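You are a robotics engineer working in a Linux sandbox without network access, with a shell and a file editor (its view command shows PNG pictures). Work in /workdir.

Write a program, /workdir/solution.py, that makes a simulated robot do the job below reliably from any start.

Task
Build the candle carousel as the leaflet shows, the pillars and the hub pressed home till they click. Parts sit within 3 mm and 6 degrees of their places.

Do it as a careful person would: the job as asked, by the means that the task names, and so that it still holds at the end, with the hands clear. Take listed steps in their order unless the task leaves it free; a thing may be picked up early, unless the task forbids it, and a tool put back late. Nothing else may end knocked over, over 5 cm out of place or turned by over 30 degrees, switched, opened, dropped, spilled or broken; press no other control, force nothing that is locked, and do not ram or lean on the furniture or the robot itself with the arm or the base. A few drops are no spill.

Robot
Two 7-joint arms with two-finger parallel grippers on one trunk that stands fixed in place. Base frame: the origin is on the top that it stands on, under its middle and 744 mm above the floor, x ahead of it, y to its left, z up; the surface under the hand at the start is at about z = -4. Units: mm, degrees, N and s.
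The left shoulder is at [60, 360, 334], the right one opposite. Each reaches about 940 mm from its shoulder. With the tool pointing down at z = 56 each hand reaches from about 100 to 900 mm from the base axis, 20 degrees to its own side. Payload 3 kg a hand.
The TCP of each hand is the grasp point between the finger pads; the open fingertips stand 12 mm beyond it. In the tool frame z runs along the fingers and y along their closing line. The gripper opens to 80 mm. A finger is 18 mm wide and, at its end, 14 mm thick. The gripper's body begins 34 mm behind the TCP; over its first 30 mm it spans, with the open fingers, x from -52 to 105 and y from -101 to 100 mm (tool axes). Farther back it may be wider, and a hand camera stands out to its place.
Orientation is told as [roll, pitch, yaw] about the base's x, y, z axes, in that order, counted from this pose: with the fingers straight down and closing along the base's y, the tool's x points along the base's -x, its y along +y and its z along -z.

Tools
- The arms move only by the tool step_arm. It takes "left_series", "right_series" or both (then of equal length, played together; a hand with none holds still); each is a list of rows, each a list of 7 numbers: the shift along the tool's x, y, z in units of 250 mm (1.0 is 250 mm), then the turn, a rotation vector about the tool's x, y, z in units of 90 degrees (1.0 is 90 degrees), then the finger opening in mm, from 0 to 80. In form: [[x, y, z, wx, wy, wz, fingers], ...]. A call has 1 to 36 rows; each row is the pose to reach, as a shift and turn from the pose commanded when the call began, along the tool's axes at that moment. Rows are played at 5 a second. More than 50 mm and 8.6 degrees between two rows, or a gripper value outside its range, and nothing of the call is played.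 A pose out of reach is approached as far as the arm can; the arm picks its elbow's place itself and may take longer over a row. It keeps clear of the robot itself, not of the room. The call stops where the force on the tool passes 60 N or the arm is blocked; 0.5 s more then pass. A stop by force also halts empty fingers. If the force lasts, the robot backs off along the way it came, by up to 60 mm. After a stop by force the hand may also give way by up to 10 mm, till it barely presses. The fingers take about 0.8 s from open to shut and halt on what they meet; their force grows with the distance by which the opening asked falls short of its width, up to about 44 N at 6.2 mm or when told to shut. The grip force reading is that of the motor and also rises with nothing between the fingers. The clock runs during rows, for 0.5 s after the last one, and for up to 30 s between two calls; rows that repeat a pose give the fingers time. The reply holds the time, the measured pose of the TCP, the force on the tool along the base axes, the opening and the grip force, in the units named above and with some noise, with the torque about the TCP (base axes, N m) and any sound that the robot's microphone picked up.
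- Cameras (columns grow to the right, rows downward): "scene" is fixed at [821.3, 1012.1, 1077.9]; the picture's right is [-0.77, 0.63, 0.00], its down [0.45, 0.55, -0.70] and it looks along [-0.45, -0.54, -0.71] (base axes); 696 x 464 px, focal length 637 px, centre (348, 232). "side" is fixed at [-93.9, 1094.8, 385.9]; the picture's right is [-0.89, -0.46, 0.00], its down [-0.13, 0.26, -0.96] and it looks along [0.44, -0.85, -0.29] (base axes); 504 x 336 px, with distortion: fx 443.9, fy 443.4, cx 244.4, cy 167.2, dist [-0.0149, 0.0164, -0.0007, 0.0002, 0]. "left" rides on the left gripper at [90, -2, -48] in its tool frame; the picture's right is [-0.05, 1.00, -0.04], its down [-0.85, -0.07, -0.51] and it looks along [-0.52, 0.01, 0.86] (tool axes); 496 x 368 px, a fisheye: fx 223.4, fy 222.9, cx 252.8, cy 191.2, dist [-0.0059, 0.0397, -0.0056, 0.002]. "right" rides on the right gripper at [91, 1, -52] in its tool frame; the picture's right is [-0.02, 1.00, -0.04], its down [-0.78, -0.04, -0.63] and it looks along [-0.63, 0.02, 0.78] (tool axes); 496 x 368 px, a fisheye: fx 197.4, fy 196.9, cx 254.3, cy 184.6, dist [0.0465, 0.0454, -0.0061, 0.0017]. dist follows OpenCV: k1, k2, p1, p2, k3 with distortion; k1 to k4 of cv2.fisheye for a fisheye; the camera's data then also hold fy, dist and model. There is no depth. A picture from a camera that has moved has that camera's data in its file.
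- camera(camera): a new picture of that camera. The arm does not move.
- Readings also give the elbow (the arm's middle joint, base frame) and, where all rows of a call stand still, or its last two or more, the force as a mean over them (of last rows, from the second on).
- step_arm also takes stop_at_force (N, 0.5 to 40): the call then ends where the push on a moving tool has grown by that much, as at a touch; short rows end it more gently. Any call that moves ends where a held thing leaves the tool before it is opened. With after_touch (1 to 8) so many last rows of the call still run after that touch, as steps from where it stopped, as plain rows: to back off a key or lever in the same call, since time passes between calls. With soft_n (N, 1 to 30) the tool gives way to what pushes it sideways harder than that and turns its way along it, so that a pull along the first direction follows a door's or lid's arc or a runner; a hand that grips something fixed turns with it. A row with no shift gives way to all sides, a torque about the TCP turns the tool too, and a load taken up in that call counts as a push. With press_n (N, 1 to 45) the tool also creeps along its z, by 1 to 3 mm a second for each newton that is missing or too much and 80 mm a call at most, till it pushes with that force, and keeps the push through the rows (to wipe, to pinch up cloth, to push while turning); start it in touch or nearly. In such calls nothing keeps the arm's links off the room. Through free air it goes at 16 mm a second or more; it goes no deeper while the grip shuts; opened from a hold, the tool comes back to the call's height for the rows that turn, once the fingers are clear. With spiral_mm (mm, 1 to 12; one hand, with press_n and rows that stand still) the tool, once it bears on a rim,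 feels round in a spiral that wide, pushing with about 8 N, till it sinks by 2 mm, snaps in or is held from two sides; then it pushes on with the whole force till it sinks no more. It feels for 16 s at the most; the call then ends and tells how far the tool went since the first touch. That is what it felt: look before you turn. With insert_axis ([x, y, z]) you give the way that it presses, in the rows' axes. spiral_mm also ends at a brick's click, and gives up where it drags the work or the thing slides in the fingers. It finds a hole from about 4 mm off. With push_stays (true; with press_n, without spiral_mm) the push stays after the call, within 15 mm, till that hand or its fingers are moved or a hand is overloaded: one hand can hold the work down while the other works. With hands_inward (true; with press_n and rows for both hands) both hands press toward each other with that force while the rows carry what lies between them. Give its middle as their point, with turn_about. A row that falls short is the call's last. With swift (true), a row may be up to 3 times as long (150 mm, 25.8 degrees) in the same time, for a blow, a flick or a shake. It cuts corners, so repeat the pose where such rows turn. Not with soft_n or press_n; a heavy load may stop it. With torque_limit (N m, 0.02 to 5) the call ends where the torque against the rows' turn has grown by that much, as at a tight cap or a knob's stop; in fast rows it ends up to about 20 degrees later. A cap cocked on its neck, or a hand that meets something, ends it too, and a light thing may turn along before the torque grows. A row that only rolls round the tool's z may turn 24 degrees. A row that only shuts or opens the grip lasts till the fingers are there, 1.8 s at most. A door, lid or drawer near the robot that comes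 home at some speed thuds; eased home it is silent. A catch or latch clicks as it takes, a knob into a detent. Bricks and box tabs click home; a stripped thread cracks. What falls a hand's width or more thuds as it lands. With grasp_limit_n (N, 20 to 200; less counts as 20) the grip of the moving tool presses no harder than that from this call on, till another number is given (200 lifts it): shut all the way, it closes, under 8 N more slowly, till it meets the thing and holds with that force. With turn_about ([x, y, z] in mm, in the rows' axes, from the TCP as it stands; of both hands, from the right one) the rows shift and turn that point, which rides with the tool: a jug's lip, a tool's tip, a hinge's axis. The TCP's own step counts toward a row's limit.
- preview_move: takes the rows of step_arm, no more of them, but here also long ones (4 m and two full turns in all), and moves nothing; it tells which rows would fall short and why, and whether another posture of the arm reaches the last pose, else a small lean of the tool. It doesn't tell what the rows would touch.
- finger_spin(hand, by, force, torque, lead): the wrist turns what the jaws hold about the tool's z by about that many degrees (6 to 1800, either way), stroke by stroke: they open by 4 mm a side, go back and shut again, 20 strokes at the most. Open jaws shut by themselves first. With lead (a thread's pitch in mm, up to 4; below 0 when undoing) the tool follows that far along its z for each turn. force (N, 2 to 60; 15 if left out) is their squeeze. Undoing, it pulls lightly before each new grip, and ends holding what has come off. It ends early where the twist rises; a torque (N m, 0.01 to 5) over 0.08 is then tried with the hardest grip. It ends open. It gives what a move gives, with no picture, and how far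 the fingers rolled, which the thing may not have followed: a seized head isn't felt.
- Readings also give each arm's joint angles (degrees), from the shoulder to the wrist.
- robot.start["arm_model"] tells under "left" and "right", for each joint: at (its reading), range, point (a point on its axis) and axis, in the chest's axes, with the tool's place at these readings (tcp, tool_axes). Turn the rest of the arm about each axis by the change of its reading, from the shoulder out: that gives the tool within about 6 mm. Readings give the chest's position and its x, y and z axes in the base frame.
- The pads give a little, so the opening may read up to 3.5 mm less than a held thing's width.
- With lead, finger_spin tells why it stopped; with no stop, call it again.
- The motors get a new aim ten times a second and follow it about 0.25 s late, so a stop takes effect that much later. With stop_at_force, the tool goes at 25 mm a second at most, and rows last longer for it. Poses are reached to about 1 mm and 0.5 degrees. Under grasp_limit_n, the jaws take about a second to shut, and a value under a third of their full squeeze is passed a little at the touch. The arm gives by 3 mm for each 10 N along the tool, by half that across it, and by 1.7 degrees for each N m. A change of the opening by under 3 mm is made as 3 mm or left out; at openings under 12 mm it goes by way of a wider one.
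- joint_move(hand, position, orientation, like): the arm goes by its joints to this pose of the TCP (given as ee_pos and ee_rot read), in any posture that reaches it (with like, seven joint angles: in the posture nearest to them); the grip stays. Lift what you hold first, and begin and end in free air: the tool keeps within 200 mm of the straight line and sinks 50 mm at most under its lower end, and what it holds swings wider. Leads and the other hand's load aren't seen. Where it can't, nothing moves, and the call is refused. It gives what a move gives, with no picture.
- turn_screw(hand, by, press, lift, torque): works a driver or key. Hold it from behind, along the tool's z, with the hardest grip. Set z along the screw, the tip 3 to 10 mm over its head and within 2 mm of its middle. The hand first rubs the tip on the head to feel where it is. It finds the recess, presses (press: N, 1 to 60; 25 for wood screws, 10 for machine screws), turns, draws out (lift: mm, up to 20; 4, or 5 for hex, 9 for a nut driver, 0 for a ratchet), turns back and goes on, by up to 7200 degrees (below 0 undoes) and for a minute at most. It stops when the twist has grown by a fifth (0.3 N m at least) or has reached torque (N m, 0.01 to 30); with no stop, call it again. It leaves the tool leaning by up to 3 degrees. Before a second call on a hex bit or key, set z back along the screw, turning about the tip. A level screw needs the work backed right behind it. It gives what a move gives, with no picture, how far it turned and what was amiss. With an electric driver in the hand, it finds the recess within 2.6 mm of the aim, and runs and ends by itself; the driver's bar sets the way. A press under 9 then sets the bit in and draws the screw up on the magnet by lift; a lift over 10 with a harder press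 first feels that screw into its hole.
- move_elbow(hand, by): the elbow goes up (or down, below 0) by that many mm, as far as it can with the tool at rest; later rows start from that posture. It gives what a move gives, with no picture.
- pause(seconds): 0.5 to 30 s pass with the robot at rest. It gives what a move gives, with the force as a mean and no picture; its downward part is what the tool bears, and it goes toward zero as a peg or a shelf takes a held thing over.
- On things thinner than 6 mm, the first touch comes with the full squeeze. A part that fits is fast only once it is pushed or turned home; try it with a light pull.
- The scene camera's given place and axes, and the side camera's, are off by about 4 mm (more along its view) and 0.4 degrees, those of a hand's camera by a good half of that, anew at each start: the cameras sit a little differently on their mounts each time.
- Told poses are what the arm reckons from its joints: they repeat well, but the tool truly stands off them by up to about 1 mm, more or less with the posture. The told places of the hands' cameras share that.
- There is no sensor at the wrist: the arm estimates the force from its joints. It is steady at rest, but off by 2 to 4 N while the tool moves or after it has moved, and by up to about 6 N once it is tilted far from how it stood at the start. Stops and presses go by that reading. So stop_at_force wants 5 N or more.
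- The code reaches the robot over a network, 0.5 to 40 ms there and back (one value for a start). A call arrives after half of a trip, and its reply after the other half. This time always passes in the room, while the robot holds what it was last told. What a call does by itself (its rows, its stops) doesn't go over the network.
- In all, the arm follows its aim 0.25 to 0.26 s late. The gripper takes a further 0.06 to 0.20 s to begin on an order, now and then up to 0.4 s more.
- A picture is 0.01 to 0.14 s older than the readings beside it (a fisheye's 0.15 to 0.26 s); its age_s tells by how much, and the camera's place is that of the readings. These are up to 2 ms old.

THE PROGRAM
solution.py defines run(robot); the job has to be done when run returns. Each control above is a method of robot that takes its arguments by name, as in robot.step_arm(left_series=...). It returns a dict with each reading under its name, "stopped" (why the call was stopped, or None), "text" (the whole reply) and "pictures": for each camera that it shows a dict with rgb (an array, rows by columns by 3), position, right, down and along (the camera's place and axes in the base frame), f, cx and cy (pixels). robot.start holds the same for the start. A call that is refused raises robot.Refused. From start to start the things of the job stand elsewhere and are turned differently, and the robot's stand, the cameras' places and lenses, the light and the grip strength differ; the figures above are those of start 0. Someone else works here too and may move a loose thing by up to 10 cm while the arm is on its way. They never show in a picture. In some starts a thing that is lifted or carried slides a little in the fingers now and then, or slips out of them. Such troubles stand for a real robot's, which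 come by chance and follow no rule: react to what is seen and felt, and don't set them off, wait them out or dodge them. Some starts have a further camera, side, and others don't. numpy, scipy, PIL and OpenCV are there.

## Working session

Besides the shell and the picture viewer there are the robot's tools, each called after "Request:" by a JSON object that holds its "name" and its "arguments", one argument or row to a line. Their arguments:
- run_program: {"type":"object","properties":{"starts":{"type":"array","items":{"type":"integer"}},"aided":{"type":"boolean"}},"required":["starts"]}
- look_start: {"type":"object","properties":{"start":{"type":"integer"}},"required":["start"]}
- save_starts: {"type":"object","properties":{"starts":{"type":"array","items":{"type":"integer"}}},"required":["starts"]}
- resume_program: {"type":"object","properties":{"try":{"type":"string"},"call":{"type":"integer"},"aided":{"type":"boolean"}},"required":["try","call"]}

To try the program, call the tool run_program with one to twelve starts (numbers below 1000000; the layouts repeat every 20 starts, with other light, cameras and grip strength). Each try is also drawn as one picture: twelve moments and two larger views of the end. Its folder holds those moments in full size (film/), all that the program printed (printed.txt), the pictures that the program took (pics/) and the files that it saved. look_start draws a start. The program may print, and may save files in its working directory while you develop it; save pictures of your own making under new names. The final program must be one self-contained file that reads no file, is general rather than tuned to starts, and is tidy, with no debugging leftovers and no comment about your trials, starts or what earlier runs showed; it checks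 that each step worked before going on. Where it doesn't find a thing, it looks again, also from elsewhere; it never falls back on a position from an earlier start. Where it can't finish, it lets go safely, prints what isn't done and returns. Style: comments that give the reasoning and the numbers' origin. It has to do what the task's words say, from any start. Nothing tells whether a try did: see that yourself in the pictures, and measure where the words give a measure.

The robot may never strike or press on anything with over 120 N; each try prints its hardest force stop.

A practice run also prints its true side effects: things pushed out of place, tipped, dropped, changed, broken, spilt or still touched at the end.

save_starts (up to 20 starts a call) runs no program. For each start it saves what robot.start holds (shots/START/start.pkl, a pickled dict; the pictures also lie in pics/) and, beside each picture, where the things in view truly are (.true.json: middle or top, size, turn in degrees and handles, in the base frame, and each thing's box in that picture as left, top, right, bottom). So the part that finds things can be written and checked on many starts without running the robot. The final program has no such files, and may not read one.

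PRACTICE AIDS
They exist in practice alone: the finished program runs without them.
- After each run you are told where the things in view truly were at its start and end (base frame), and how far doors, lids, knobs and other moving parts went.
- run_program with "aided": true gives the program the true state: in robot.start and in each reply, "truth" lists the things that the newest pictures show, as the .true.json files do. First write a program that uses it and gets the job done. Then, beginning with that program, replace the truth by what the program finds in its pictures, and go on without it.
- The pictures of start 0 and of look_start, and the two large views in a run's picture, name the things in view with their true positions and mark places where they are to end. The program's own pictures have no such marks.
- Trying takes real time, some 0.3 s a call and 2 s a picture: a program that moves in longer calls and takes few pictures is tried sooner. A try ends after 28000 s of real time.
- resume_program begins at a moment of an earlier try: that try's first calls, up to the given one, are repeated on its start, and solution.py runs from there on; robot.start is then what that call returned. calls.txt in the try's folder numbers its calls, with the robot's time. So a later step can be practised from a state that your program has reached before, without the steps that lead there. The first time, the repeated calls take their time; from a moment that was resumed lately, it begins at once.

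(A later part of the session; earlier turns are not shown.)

View /workdir/v/a.png

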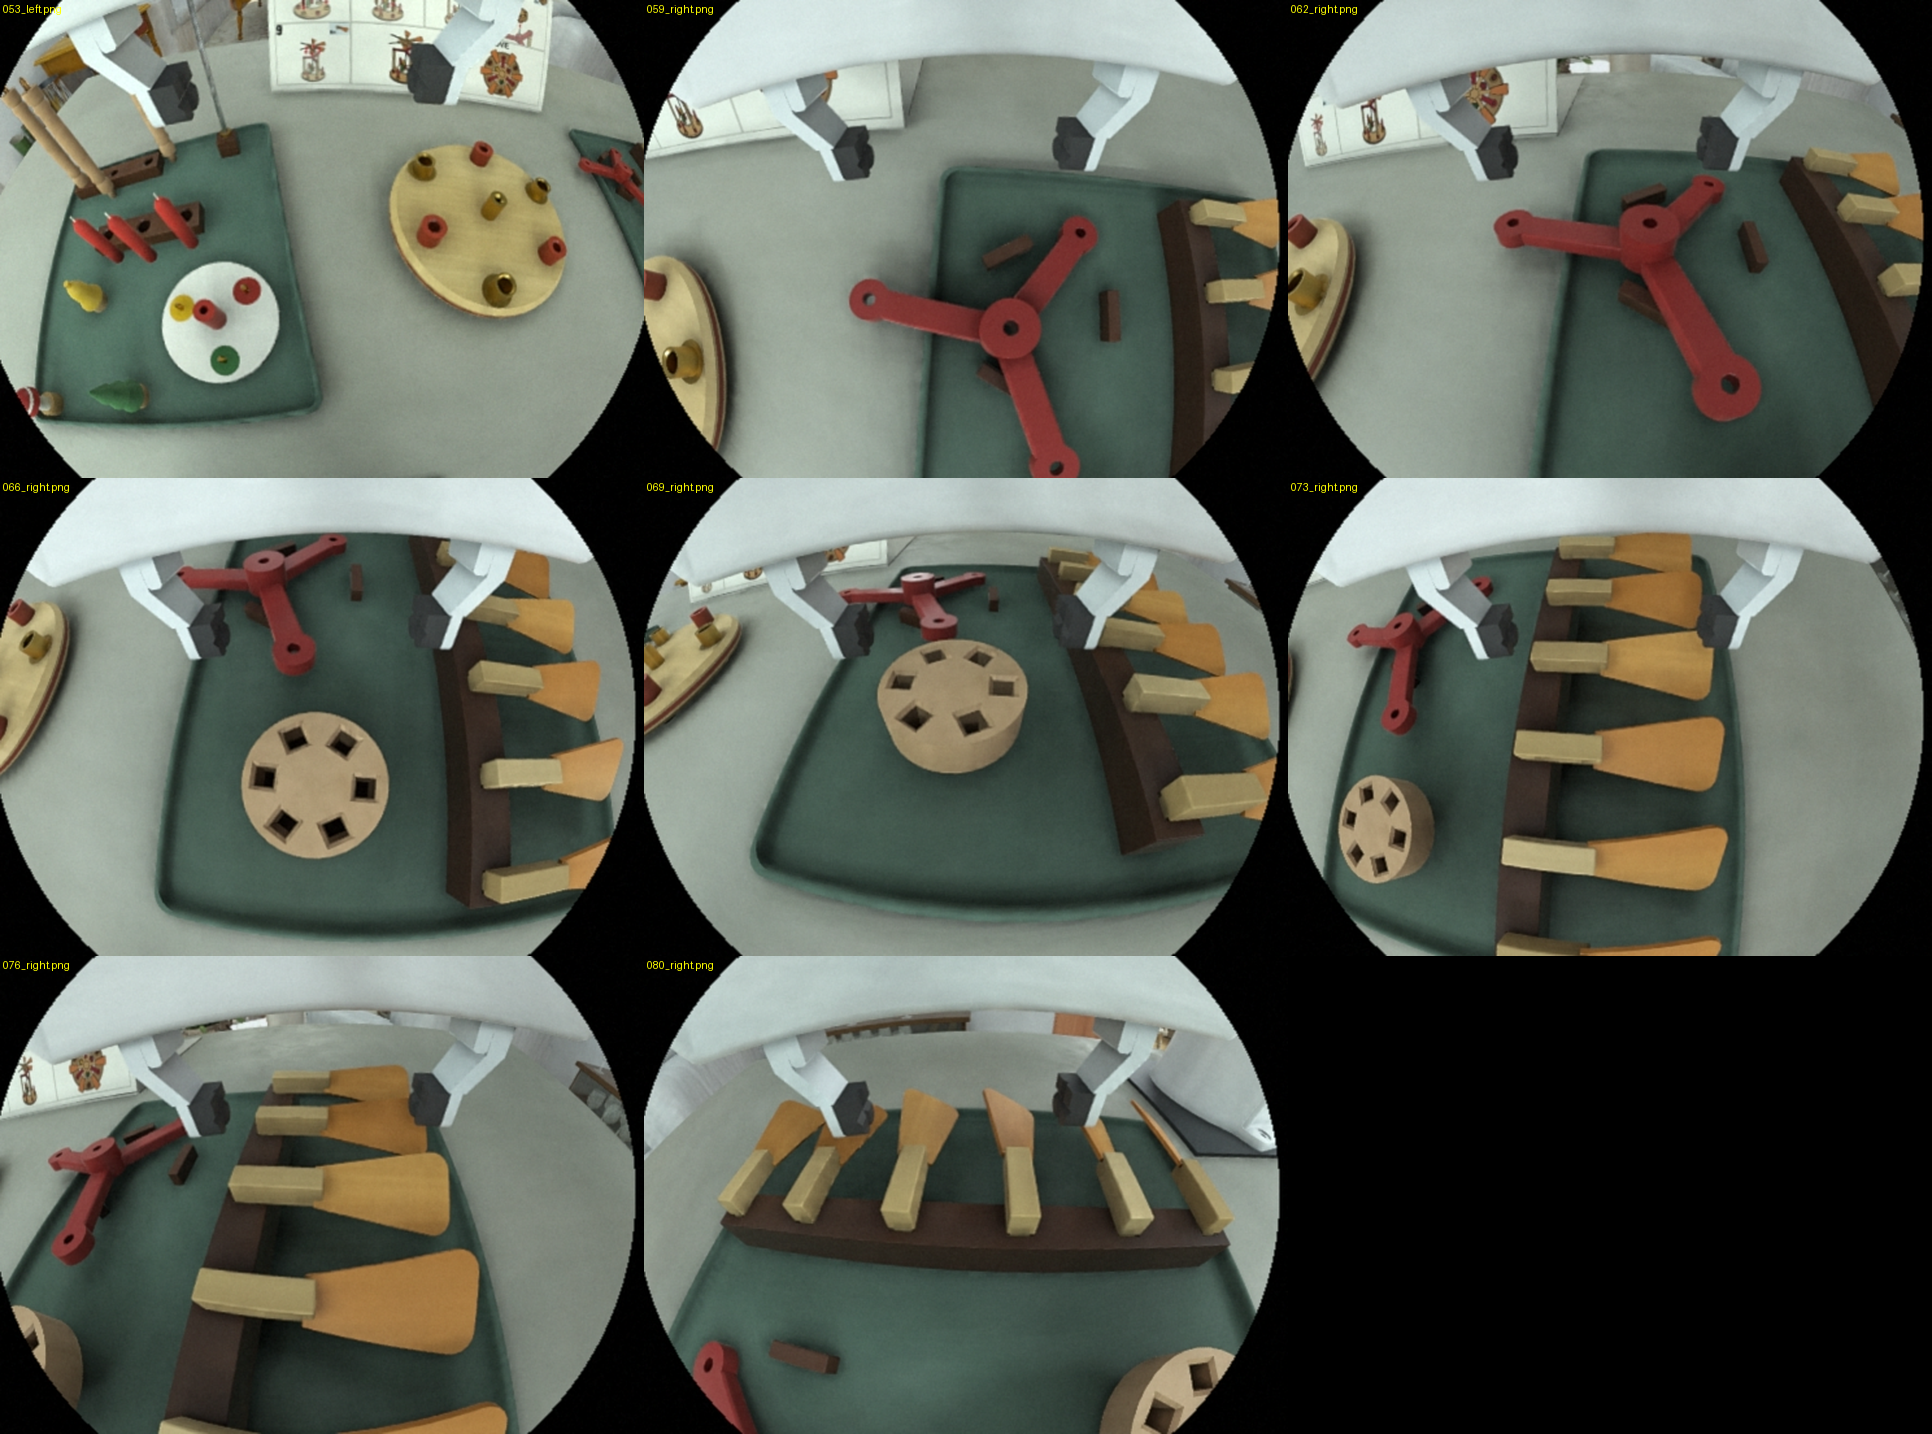

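```bash
cd /workdir && cat > src/e_parts.py <<'EOF'


# The parts, measured in close pictures and brought to a base of 200 mm. Each has its origin in the
# middle of its foot. One factor, found from the base at each start, scales them all.
PILLAR_RING, CANDLE_RING, PEG_RING, VANE_RING = 74.0, 80.0, 33.0, 21.0


def base_solids():
    solids = turned("wood", [(100, 14.5), (100, 17.1), (94.2, 22.7)]) + rod("brass", 8.8, 22.7, 46.4)
    for k in range(3):
        cup = polar(CANDLE_RING, 30 + 120 * k)
        solids += rod("red", 11.3, 22.7, 40.3, polar(PILLAR_RING, 90 + 120 * k))
        solids += rod("brass", 15.3, 22.7, 23.7, cup) + rod("brass", 10.4, 22.7, 38.1, cup)
    return solids


def finger_shape(opening):
    """The fingers and the gripper's body as its camera sees them."""
    solids = hull("white", [(sx * x, sy * 103, z) for sx in (-1, 1) for sy in (-1, 1)
                            for x, z in ((16, -34), (21, -45), (22, -100))])
    for side in (-1, 1):
        def section(x, ys, z):
            return [(sx * x, side * (opening / 2 + y), z) for sx in (-1, 1) for y in ys]
        for paint, ys in (("dark", (0, 9.45)), ("white", (9.45, 14.5))):
            solids += hull(paint, section(8.65, ys, -5.85) + section(8.65, ys, 9) + section(6.65, ys, 11))
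        solids += hull("white", section(8.65, (9.45, 14.5), -5.85) + section(10.5, (18, 26), -25))
        solids += hull("white", section(10.5, (8, 26), -24) + section(10.5, (8, 26), -36))
    return Shape(solids)
EOF
cd dev && cat >> lab.py <<'EOF'
def calrun(s):
    "views of run 006 with calibrated cameras; returns V, scale, base pose"
    import os
    V=loadrun(f'/workdir/runs/006_start{s}/log.pkl'); f=f'/tmp/cal{s}.pkl'
    t=truth(V['right_cal0'],'carousel base')[0]; sc=t['size'][0]/200
    if os.path.exists(f): M=pickle.load(open(f,'rb'))
    else:
        M={}
        for h in ('right','left'):
            vs=[V[f'{h}_cal{i}'] for i in range(4)]; cam=vs[0].camera; find_pads(cam,[V[h+'_survey']])
            if h=='left' and s in (2,5,6,9,19): vs=[V['left_survey'],V['left_tray0']]; calibrate(cam,vs,Shape(base_solids(),sc),tpose(truth(V['left_survey'],'carousel base')[0] if truth(V['left_survey'],'carousel base') else t),.003)
            else: calibrate(cam,vs,Shape(base_solids(),sc),tpose(t),.003)
            M[h]=cam.mount
        pickle.dump(M,open(f,'wb'))
    for h in M: V[h+'_survey'].camera.mount=M[h]
    return V,sc,tpose(t)
def crop(v,pt,half,size=380,aspect=1.0,up=UP):
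    "upright plane through pt facing the camera, ticks each 10 mm"
    x=unit(np.cross(pt-v.eye,up)); y=-up if aspect<1 else np.cross(unit(pt-v.eye),x); W=int(size*aspect)
    P=pt+np.linspace(-half*aspect,half*aspect,W)[None,:,None]*x+np.linspace(-half,half,size)[:,None,None]*y
    im=cv2.remap(v.rgb,v.pixels(P).astype(np.float32),None,cv2.INTER_CUBIC)
    im=(255*np.clip(im/np.percentile(im,99.5),0,1)**.7).astype(np.uint8)[:,:,::-1].copy()
    for t in np.arange(-(half//10)*10,half,10):
        u=int((t+half)/2/half*size); cv2.line(im,(0,u),(12 if t==0 else 6,u),(0,255,255)); u=u-size//2+W//2; cv2.line(im,(u,0),(u,12 if t==0 else 6),(0,255,255))
    return im
def top(v,c,half,size=640):
    g=np.linspace(half,-half,size); P=np.asarray(c,float)+g[:,None,None]*vec(1,0,0)+g[None,:,None]*vec(0,1,0)
    im=cv2.remap(v.rgb,v.pixels(P).astype(np.float32),None,cv2.INTER_CUBIC)
    return (255*np.clip(im/np.percentile(im,99.5),0,1)**.7).astype(np.uint8)[:,:,::-1].copy()
EOF
cat > t8.py <<'EOF'
from lab import *
ims=[]
for s in (0,1,3,7):
    V,sc,B=calrun(s)
    for k in ('left_tray0','left_tray1','left_tray2','right_tray1'): ims.append(V[k].raw[::-1,::-1,::-1].copy())
save(ims,'../v/a.png',4)
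EOF
python t8.py
```

```text
(no output)
```

View /workdir/v/a.png

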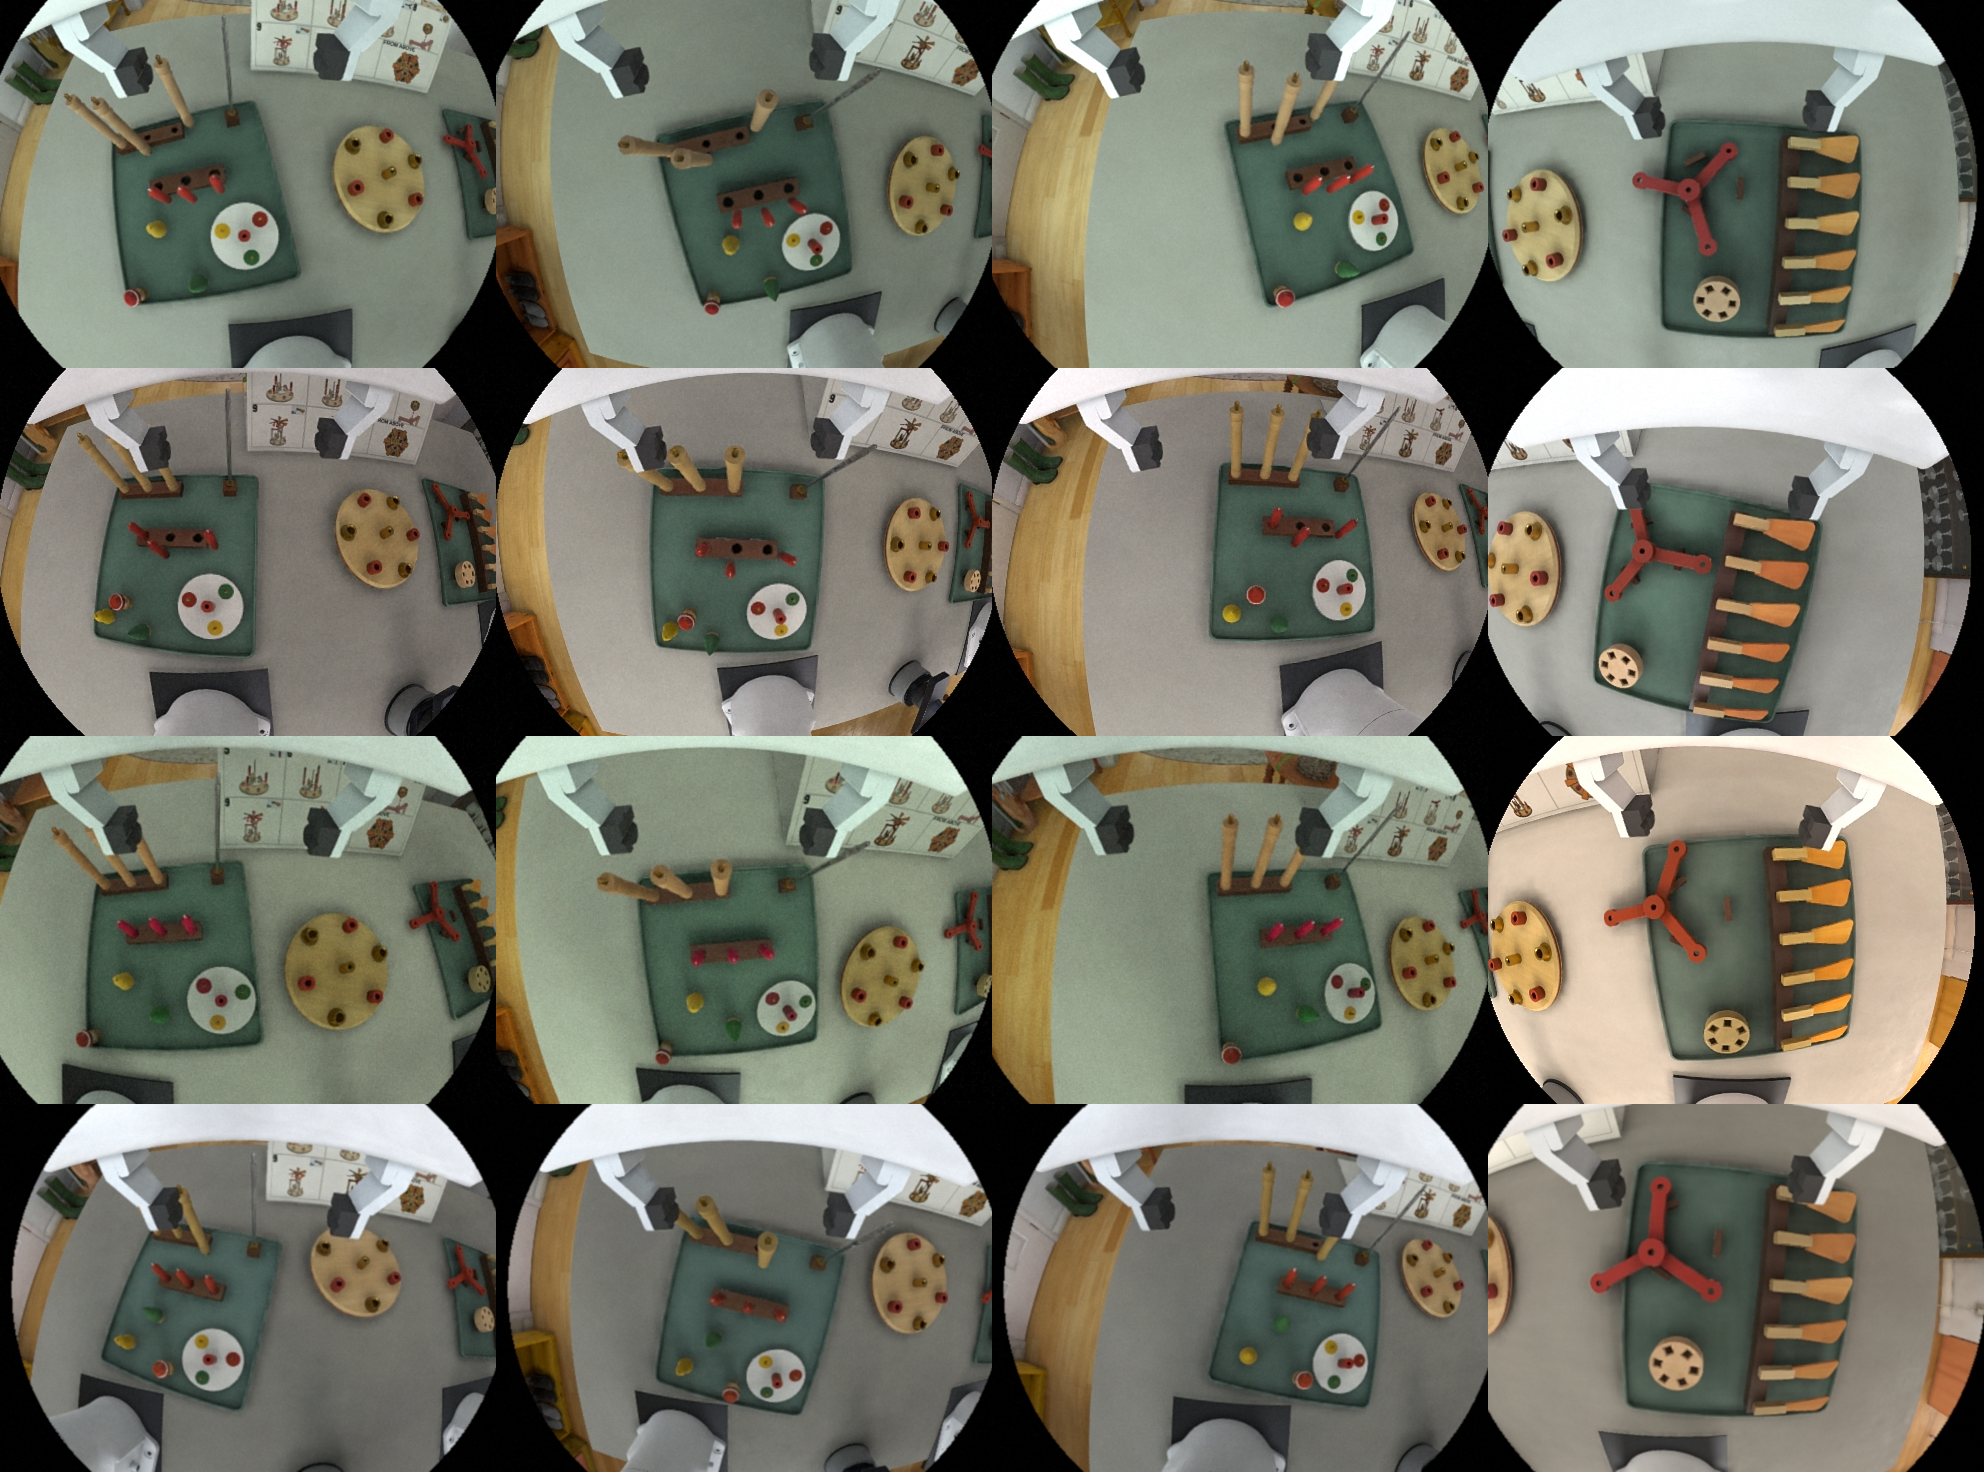

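```bash
cd /workdir/dev && cat >> lab.py <<'EOF'
def tri(obs,z=None):
    "obs: (view,(x,y) in the 180-degree-rotated picture)"
    from scipy.optimize import least_squares
    f=lambda p:np.concatenate([v.pixels(p)-(np.array(v.raw.shape[1::-1])-1-px) for v,px in obs]+([[p[2]-z]] if z is not None else []))
    r=least_squares(f,vec(*obs[0][0].eye[:2],30)); return r.x,r.fun
EOF
python - <<'EOF'
from lab import *
V,sc,B=calrun(0)
print(tri([(V['left_tray0'],(160,57)),(V['left_tray1'],(271,95))]))
print(tri([(V['left_tray0'],(69,96)),(V['left_tray1'],(123,143)),(V['left_tray2'],(254,61))]))
print(tri([(V['right_tray1'],(229,300))],35))
c=vec(270,-105,35)
save([top(V[f'right_tray{i}'],c,60,480) for i in range(3)]+[crop(V[f'left_tray{i}'],vec(466,492,90),100,480,.999) for i in range(3)],'../v/a.png',3)
EOF
```

```text
(array([476.49, 496.04, 159.43]), array([ 1.11, -1.24, -0.85,  0.82]))
(array([448.98, 614.8 , 165.4 ]), array([ 2.66,  1.36, -2.08,  0.36,  0.84, -1.03]))
(array([ 282.47, -111.25,   35.  ]), array([0., 0., 0.]))Traceback (most recent call last):
  File "<stdin>", line 7, in <module>
  File "/workdir/dev/lab.py", line 31, in save
    cv2.imwrite(path,np.vstack([np.hstack(ims[i:i+cols]) for i in range(0,len(ims),cols)]))
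                     ~~~~~~~~~^^^^^^^^^^^^^^^^^^^^^^^^^^^^^^^^^^^^^^^^^^^^^^^^^^^^^^^^^^^^
    return _nx.concatenate(arrs, 0, dtype=dtype, casting=casting)
           ~~~~~~~~~~~~~~~^^^^^^^^^^^^^^^^^^^^^^^^^^^^^^^^^^^^^^^
ValueError: all the input array dimensions except for the concatenation axis must match exactly, but along dimension 1, the array at index 0 has size 1440 and the array at index 1 has size 1437
```

View /workdir/v/a.png

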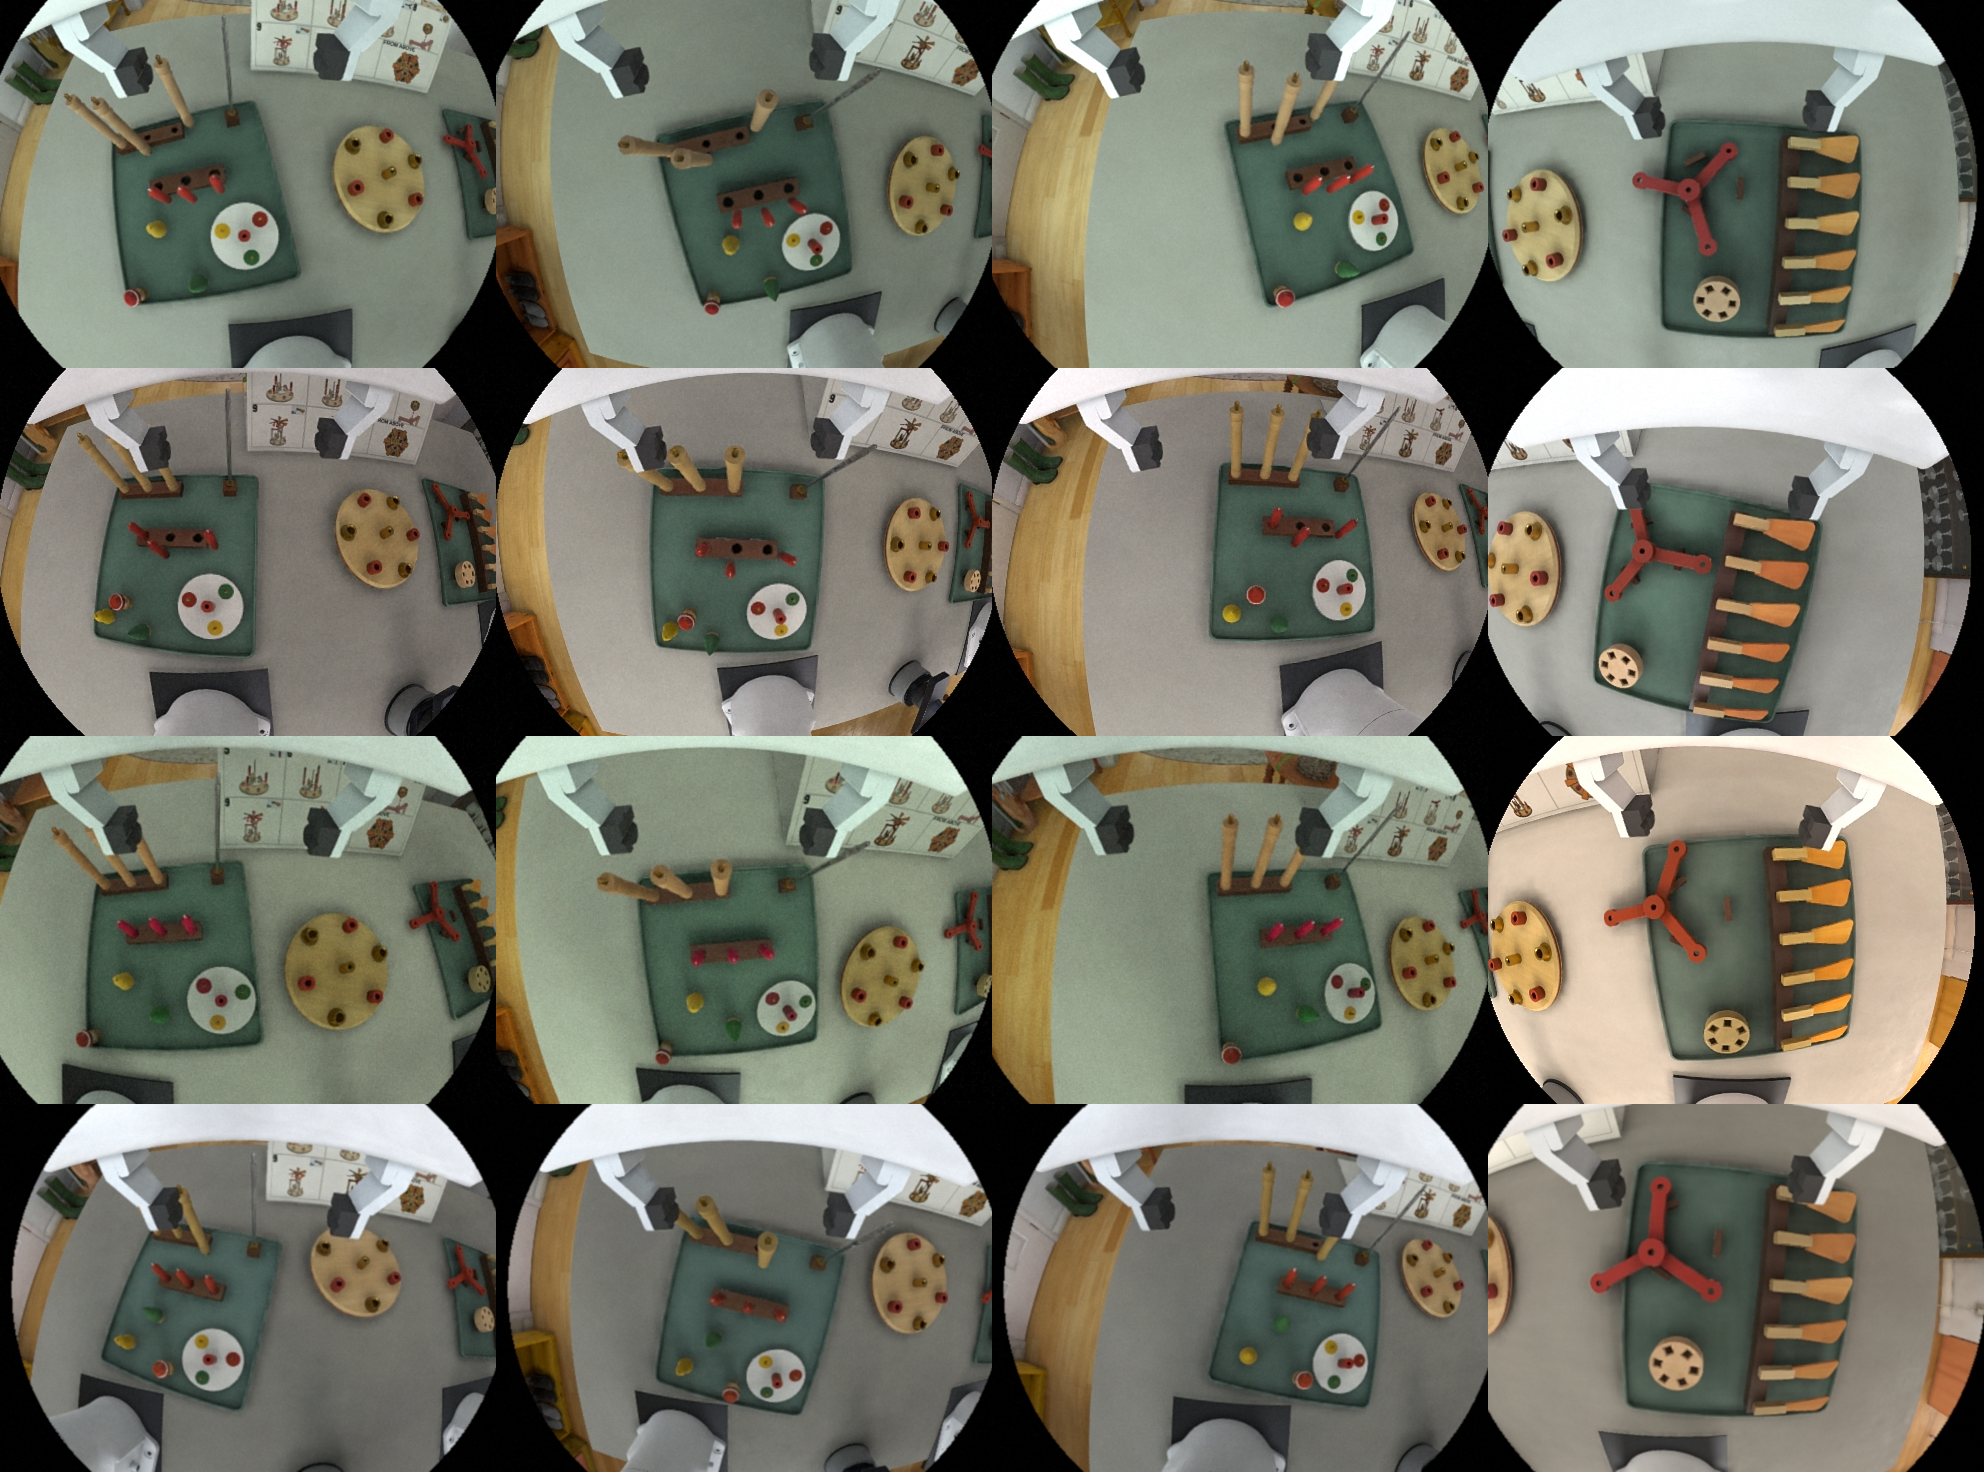

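```bash
cd /workdir/dev && python - <<'EOF'
s=open('lab.py').read()
s=s.replace("""    while len(ims)%cols: ims.append(ims[0]*0)
    cv2.imwrite(path,np.vstack([np.hstack(ims[i:i+cols]) for i in range(0,len(ims),cols)]))""","""    pad=lambda m,h,w:np.pad(m,((0,h-m.shape[0]),(0,w-m.shape[1]),(0,0)))
    rows=[np.hstack([pad(m,max(k.shape[0] for k in ims[i:i+cols]),m.shape[1]) for m in ims[i:i+cols]]) for i in range(0,len(ims),cols)]
    cv2.imwrite(path,np.vstack([pad(r,r.shape[0],max(k.shape[1] for k in rows)) for r in rows]))""")
open('lab.py','w').write(s)
EOF
rm ../v/a.png; python - <<'EOF'
from lab import *
V,sc,B=calrun(0)
vs=[V[f'left_tray{i}'] for i in range(3)]
S=Sighting(Shape(rod('wood',7.5,20,150)),vs,upright((476,496,1)),(10,10,1,2,2,0),reaches=(6,4,2.5)); print(S.pose,S.agreement)
ims=[overlay(l.view,[(l,S.pose)],400) for l in S.lines]
vs=[V[f'right_tray{i}'] for i in range(3)]
S=Sighting(Shape(rod('wood',28,0,20)),vs,upright((282,-111,12)),(10,10,10,2,2,0),reaches=(6,4,2.5)); print(S.pose,S.agreement)
ims+=[overlay(l.view,[(l,S.pose)],400) for l in S.lines]
save(ims,'../v/a.png',3)
EOF
```

```text
[[  1.     0.     0.   472.5 ]
 [  0.     1.    -0.01 496.36]
 [ -0.     0.01   1.     0.71]
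 [  0.     0.     0.     1.  ]] 0.7657657657657657
[[   1.     -0.      0.01  280.41]
 [  -0.      1.      0.01 -111.83]
 [  -0.01   -0.01    1.     10.4 ]
 [   0.      0.      0.      1.  ]] 0.5139402289957397
```

View /workdir/v/a.png

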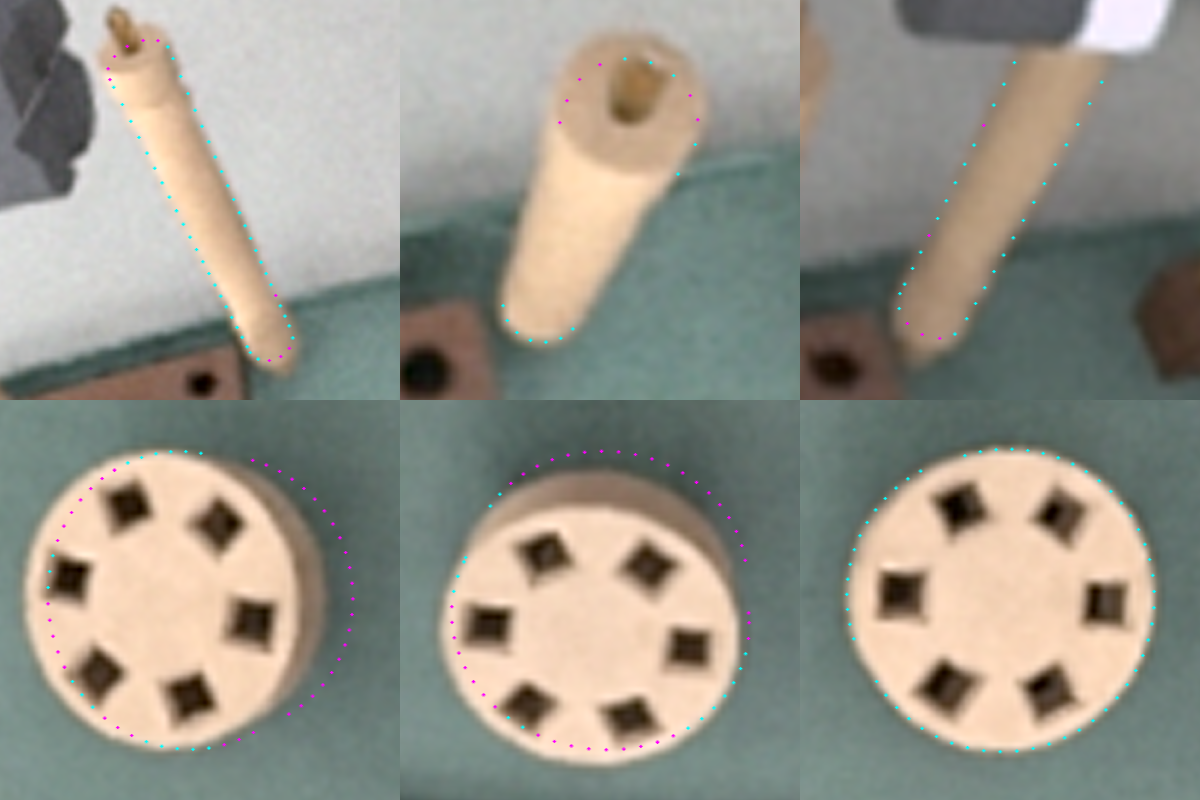

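```bash
cd /workdir/dev && python - <<'EOF'
from lab import *
V,sc,B=calrun(0)
vs=[V[f'right_tray{i}'] for i in range(3)]
for r in (24,25,26):
  for h in (18,22,26):
    S=Sighting(Shape(rod('wood',r,-h,0)),vs,upright((283,-106,52)),(10,10,10,2,2,0),reaches=(6,4,2.5)); print(r,h,S.pose[:3,3],S.pose[:3,2],round(S.agreement,2))
EOF
cat > e3.py <<'EOF'
def run(robot):
    L=XArm(robot,'left'); R=XArm(robot,'right'); log=[]
    tr=robot.start['truth']
    G=lambda n,i=0:[t for t in tr if t['name']==n][i]
    CAM=vec(88,0,-52)
    def shot(a,tag,h=None):
        p=a.pic(); h=h or a; h.take(a.o); p['holder']=h.T; p['hw']=h.w; log.append((tag,p,a.T,a.w))
    for a,y in ((L,450),(R,-300)): a.g=80; a.go(pose((400,y,400),tool_axes(0,20))); shot(a,a.n+'_survey')
    b=vec(*G('carousel base')['centre'][:2],0)
    for a in (R,L):
        h=bearing(b-a.chain.shoulder); a.jm(pose(b+UP*350,tool_axes(h-90,0)))
        for i,(yaw,tilt,z,g) in enumerate(((-90,0,100,80),(0,40,130,50),(0,0,70,20),(90,0,100,80))):
            if a.g!=g: a.go(g=g)
            a.jm(pose(b+polar(15,h+yaw,z),tool_axes(h+yaw,tilt))); shot(a,f'{a.n}_cal{i}')
        a.go(shifted(a.T,UP*250)); a.jm(pose((400,-450 if a is R else 450,400),tool_axes(0,20)))
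    def watch(a,sign):
        Rw=tool_axes(90*sign,-55); a.jm(pose(vec(420,-sign*130,330)-Rw@CAM,Rw))
    def do(a,b,tag,xy,z,yaw,tilt,sign,pts,g=45):
        T=pose(vec(*xy,z),tool_axes(yaw,tilt)); a.go(g=g); H=pose(vec(*xy,max(z+230,320)),T[:3,:3])
        if not a.jm(H): return
        a.go(shifted(T,UP*45)); shot(a,tag+'_hover')
        for k in range(2): a.go(T,v=15)
        shot(a,tag+'_at')
        a.go(g=0); print(tag,'width',a.w,a.F,a.o[a.n+'_gripper_force']); a.go(shifted(T,UP*40),v=10); shot(a,tag+'_lift')
        a.go(H); shot(a,tag+'_held')
        W=pose(vec(420,sign*90,470),tool_axes(pts[0][1],0)); a.jm(W)
        for i,(d,yaw,tilt) in enumerate(pts):
            Rm=tool_axes(yaw,tilt); a.go(pose(vec(420,sign*(25 if tag in('crown','vane') else 0),330)-Rm[:,2]*d,Rm)); shot(b,f'{tag}_show{i}',a)
        a.go(W); a.jm(H); a.go(shifted(T,UP*30)); a.go(shifted(T,UP*30)); a.go(T,v=5,stop_at_force=8); a.go(g=g); a.go(H); pickle.dump(log,open('log.pkl','wb'))
    watch(R,1)
    t=G('small red candle',1); do(L,R,'candle',t['centre'][:2],t['foot_top_z'][0]+50,10,0,1,[(25,-90,0),(35,-90,-35)],g=26)
    do(L,R,'pillar',(472.8,495.7),138,-80,0,1,[(20,-90,0),(70,-90,0),(125,-90,0),(130,-90,-35)],g=34)
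    L.jm(pose(vec(420,350,400),tool_axes(0,0))); R.jm(pose(vec(420,-300,400),tool_axes(0,0)))
    watch(L,-1)
    do(R,L,'hub',(HX,HY),HZ,0,0,-1,[(15,90,0),(15,90,-35),(15,90,20)],g=76)
    t=G('vane',3); c=vec(*t['centre'])-polar(28,t['yaw']); do(R,L,'vane',c[:2],t['foot_top_z'][1]-6,t['yaw']+180,0,-1,[(15,90,0),(15,60,0),(15,120,0),(25,20,0),(15,90,-40)],g=30)
    do(R,L,'crown',(CX,CY),28,-14,0,-1,[(10,90,0),(10,90,-40),(10,60,-20)],g=44)
    print(' '*3000)
EOF
python - <<'EOF'
from lab import *
V,sc,B=calrun(0)
vs=[V[f'right_tray{i}'] for i in range(3)]
s=rod('red',13,0,21)
for k in range(3):
    s+=rod('red',9.5,4,15,polar(74,90+120*k))+box('red',(0,74),(-7,7),(4,13),upright((0,0,0),90+120*k))
p=tri([(vs[1],(201,189))],27)[0]
S=Sighting(Shape(s,sc),vs,upright((*p[:2],8),76),(10,10,10,8,8,10),reaches=(8,6,4,2.5)); print(S.pose,S.agreement)
EOF
```

```text
24 18 [ 281.83 -107.41   38.57] [-0. -0.  1.] 0.59
24 22 [ 281.86 -107.51   38.78] [0. 0. 1.] 0.57
24 26 [ 281.84 -107.62   39.09] [0.01 0.01 1.  ] 0.55
25 18 [ 282.68 -107.28   51.45] [0. 0. 1.] 0.5
25 22 [ 282.37 -107.81   49.73] [0. 0. 1.] 0.53
25 26 [ 282.26 -108.39   48.34] [ 0.01 -0.    1.  ] 0.54
26 18 [ 281.36 -109.81   40.6 ] [-0.   -0.01  1.  ] 0.77
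26 22 [ 281.31 -110.27   39.86] [-0.   -0.01  1.  ] 0.89
26 26 [ 281.56 -109.54   42.12] [0.01 0.01 1.  ] 0.72
[[ -0.25  -0.96   0.12 411.78]
 [  0.96  -0.26  -0.06 -82.22]
 [  0.09   0.1    0.99   8.45]
 [  0.     0.     0.     1.  ]] 0.5670039579278615
```

```bash
cd /workdir && sed -i 's/(HX,HY),HZ/(281.3,-110.3),33/; s/(CX,CY),28/(413.7,-83.2),31/' dev/e3.py && cat src/a_head.py src/b_geom.py src/c_kin.py dev/x_arm.py dev/e3.py > solution.py && sed -i 's/s.take(st); s.g=s.w/s.take(st); s.g=80/' solution.py
```

```text
(no output)
```

Request:
{"name": "run_program", "arguments": {
  "starts": [0],
  "aided": true
}}

```text
start 0: the program ran to its end; ended at 265 s after 217 calls; force stops 0; side effects: none; picture: runs/007_start0/film.png
truly, at the start (base frame, mm): carousel base middle [362.0, 183.0, 17.0], turned -105.0 degrees; spindle middle [481.0, 424.0, 100.0], turned -81.0 degrees; carousel disc middle [292.0, 418.0, 16.0], turned -76.0 degrees; fir tree middle [227.0, 486.0, 29.0], turned -48.0 degrees; toadstool middle [205.0, 582.0, 23.0], turned 109.0 degrees; wooden bell middle [306.0, 544.0, 24.0], turned 148.0 degrees; three-armed crown middle [416.0, -66.0, 19.0], turned 76.0 degrees; vane middle [229.0, -225.0, 23.0], turned -95.0 degrees; vane middle [275.0, -229.0, 23.0], turned -95.0 degrees; vane middle [321.0, -234.0, 23.0], turned -95.0 degrees; vane middle [367.0, -238.0, 23.0], turned -95.0 degrees; vane middle [413.0, -242.0, 23.0], turned -95.0 degrees; vane middle [459.0, -247.0, 23.0], turned -95.0 degrees; small red candle middle [352.0, 531.0, 34.0], turned -41.0 degrees; small red candle middle [351.0, 491.0, 34.0], turned -1.0 degrees; small red candle middle [362.0, 449.0, 34.0], turned 20.0 degrees
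truly, at the end (base frame, mm): carousel base middle [362.0, 183.0, 17.0], turned -105.0 degrees; spindle middle [481.0, 424.0, 100.0], turned -81.0 degrees; carousel disc middle [292.0, 418.0, 16.0], turned -76.0 degrees; fir tree middle [227.0, 486.0, 29.0], turned -48.0 degrees; toadstool middle [205.0, 582.0, 23.0], turned 109.0 degrees; wooden bell middle [306.0, 544.0, 24.0], turned 148.0 degrees; three-armed crown middle [418.0, -67.0, 19.0], turned 77.0 degrees; vane middle [229.0, -225.0, 23.0], turned -95.0 degrees; vane middle [275.0, -229.0, 23.0], turned -95.0 degrees; vane middle [321.0, -234.0, 23.0], turned -95.0 degrees; vane middle [367.0, -238.0, 23.0], turned -95.0 degrees; vane middle [413.0, -242.0, 23.0], turned -95.0 degrees; vane middle [459.0, -247.0, 23.0], turned -95.0 degrees; small red candle middle [352.0, 531.0, 34.0], turned -41.0 degrees; small red candle middle [350.0, 491.0, 34.0], turned 1.0 degrees; small red candle middle [362.0, 449.0, 34.0], turned 20.0 degrees
```

```bash
cd /workdir/dev && grep -v '^jm' ../runs/007_start0/printed.txt | cut -c1-200 | grep -v '^ *$' | head -20; ln -sfn 007_start0 ../runs/006_start100; rm ../v/a.png; cat >> lab.py <<'EOF'
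def holders(s): return {t:(p.get('holder'),p.get('hw')) for t,p,T,w in pickle.load(open(f'/workdir/runs/006_start{s}/log.pkl','rb'))}
EOF
python - <<'EOF'
from lab import *
V,sc,B=calrun(100); H=holders(100); ims=[]
for tag,d,h in [('candle_show0',17,45),('candle_show1',30,30),('pillar_show0',0,40),('pillar_show1',60,90),('pillar_show2',115,30),('pillar_show3',125,30),('hub_show0',12,40),('hub_show1',12,40),('hub_show2',12,40),('vane_show0',10,40),('vane_show1',10,60),('vane_show3',10,80),('vane_show4',10,50),('crown_show0',10,80),('crown_show1',10,85)]:
    ims.append(crop(V[tag],apply(H[tag][0],(0,0,d)),h))
save(ims,'../v/a.png',5)
EOF
```

```text
candle width 12.8 [-0.2 -1.1  2.6] 43.8
pillar width 16.0 [0.4 1.1 0.3] 44.3
hub width 52.8 [-0.6 -0.4 -1.7] 44.0
   >> ["stopped in row 7 (right hand): the force on the tool changed by as much as was asked; the commanded pose now lies on the row's line, as far along as the tool got"]
vane width 10.2 [-2.4  1.5 11.8] 44.0
   >> ["stopped in row 6 (right hand): the force on the tool changed by as much as was asked; the commanded pose now lies on the row's line, as far along as the tool got"]
crown width 24.8 [-0.5  0.1 -1.5] 43.6
```

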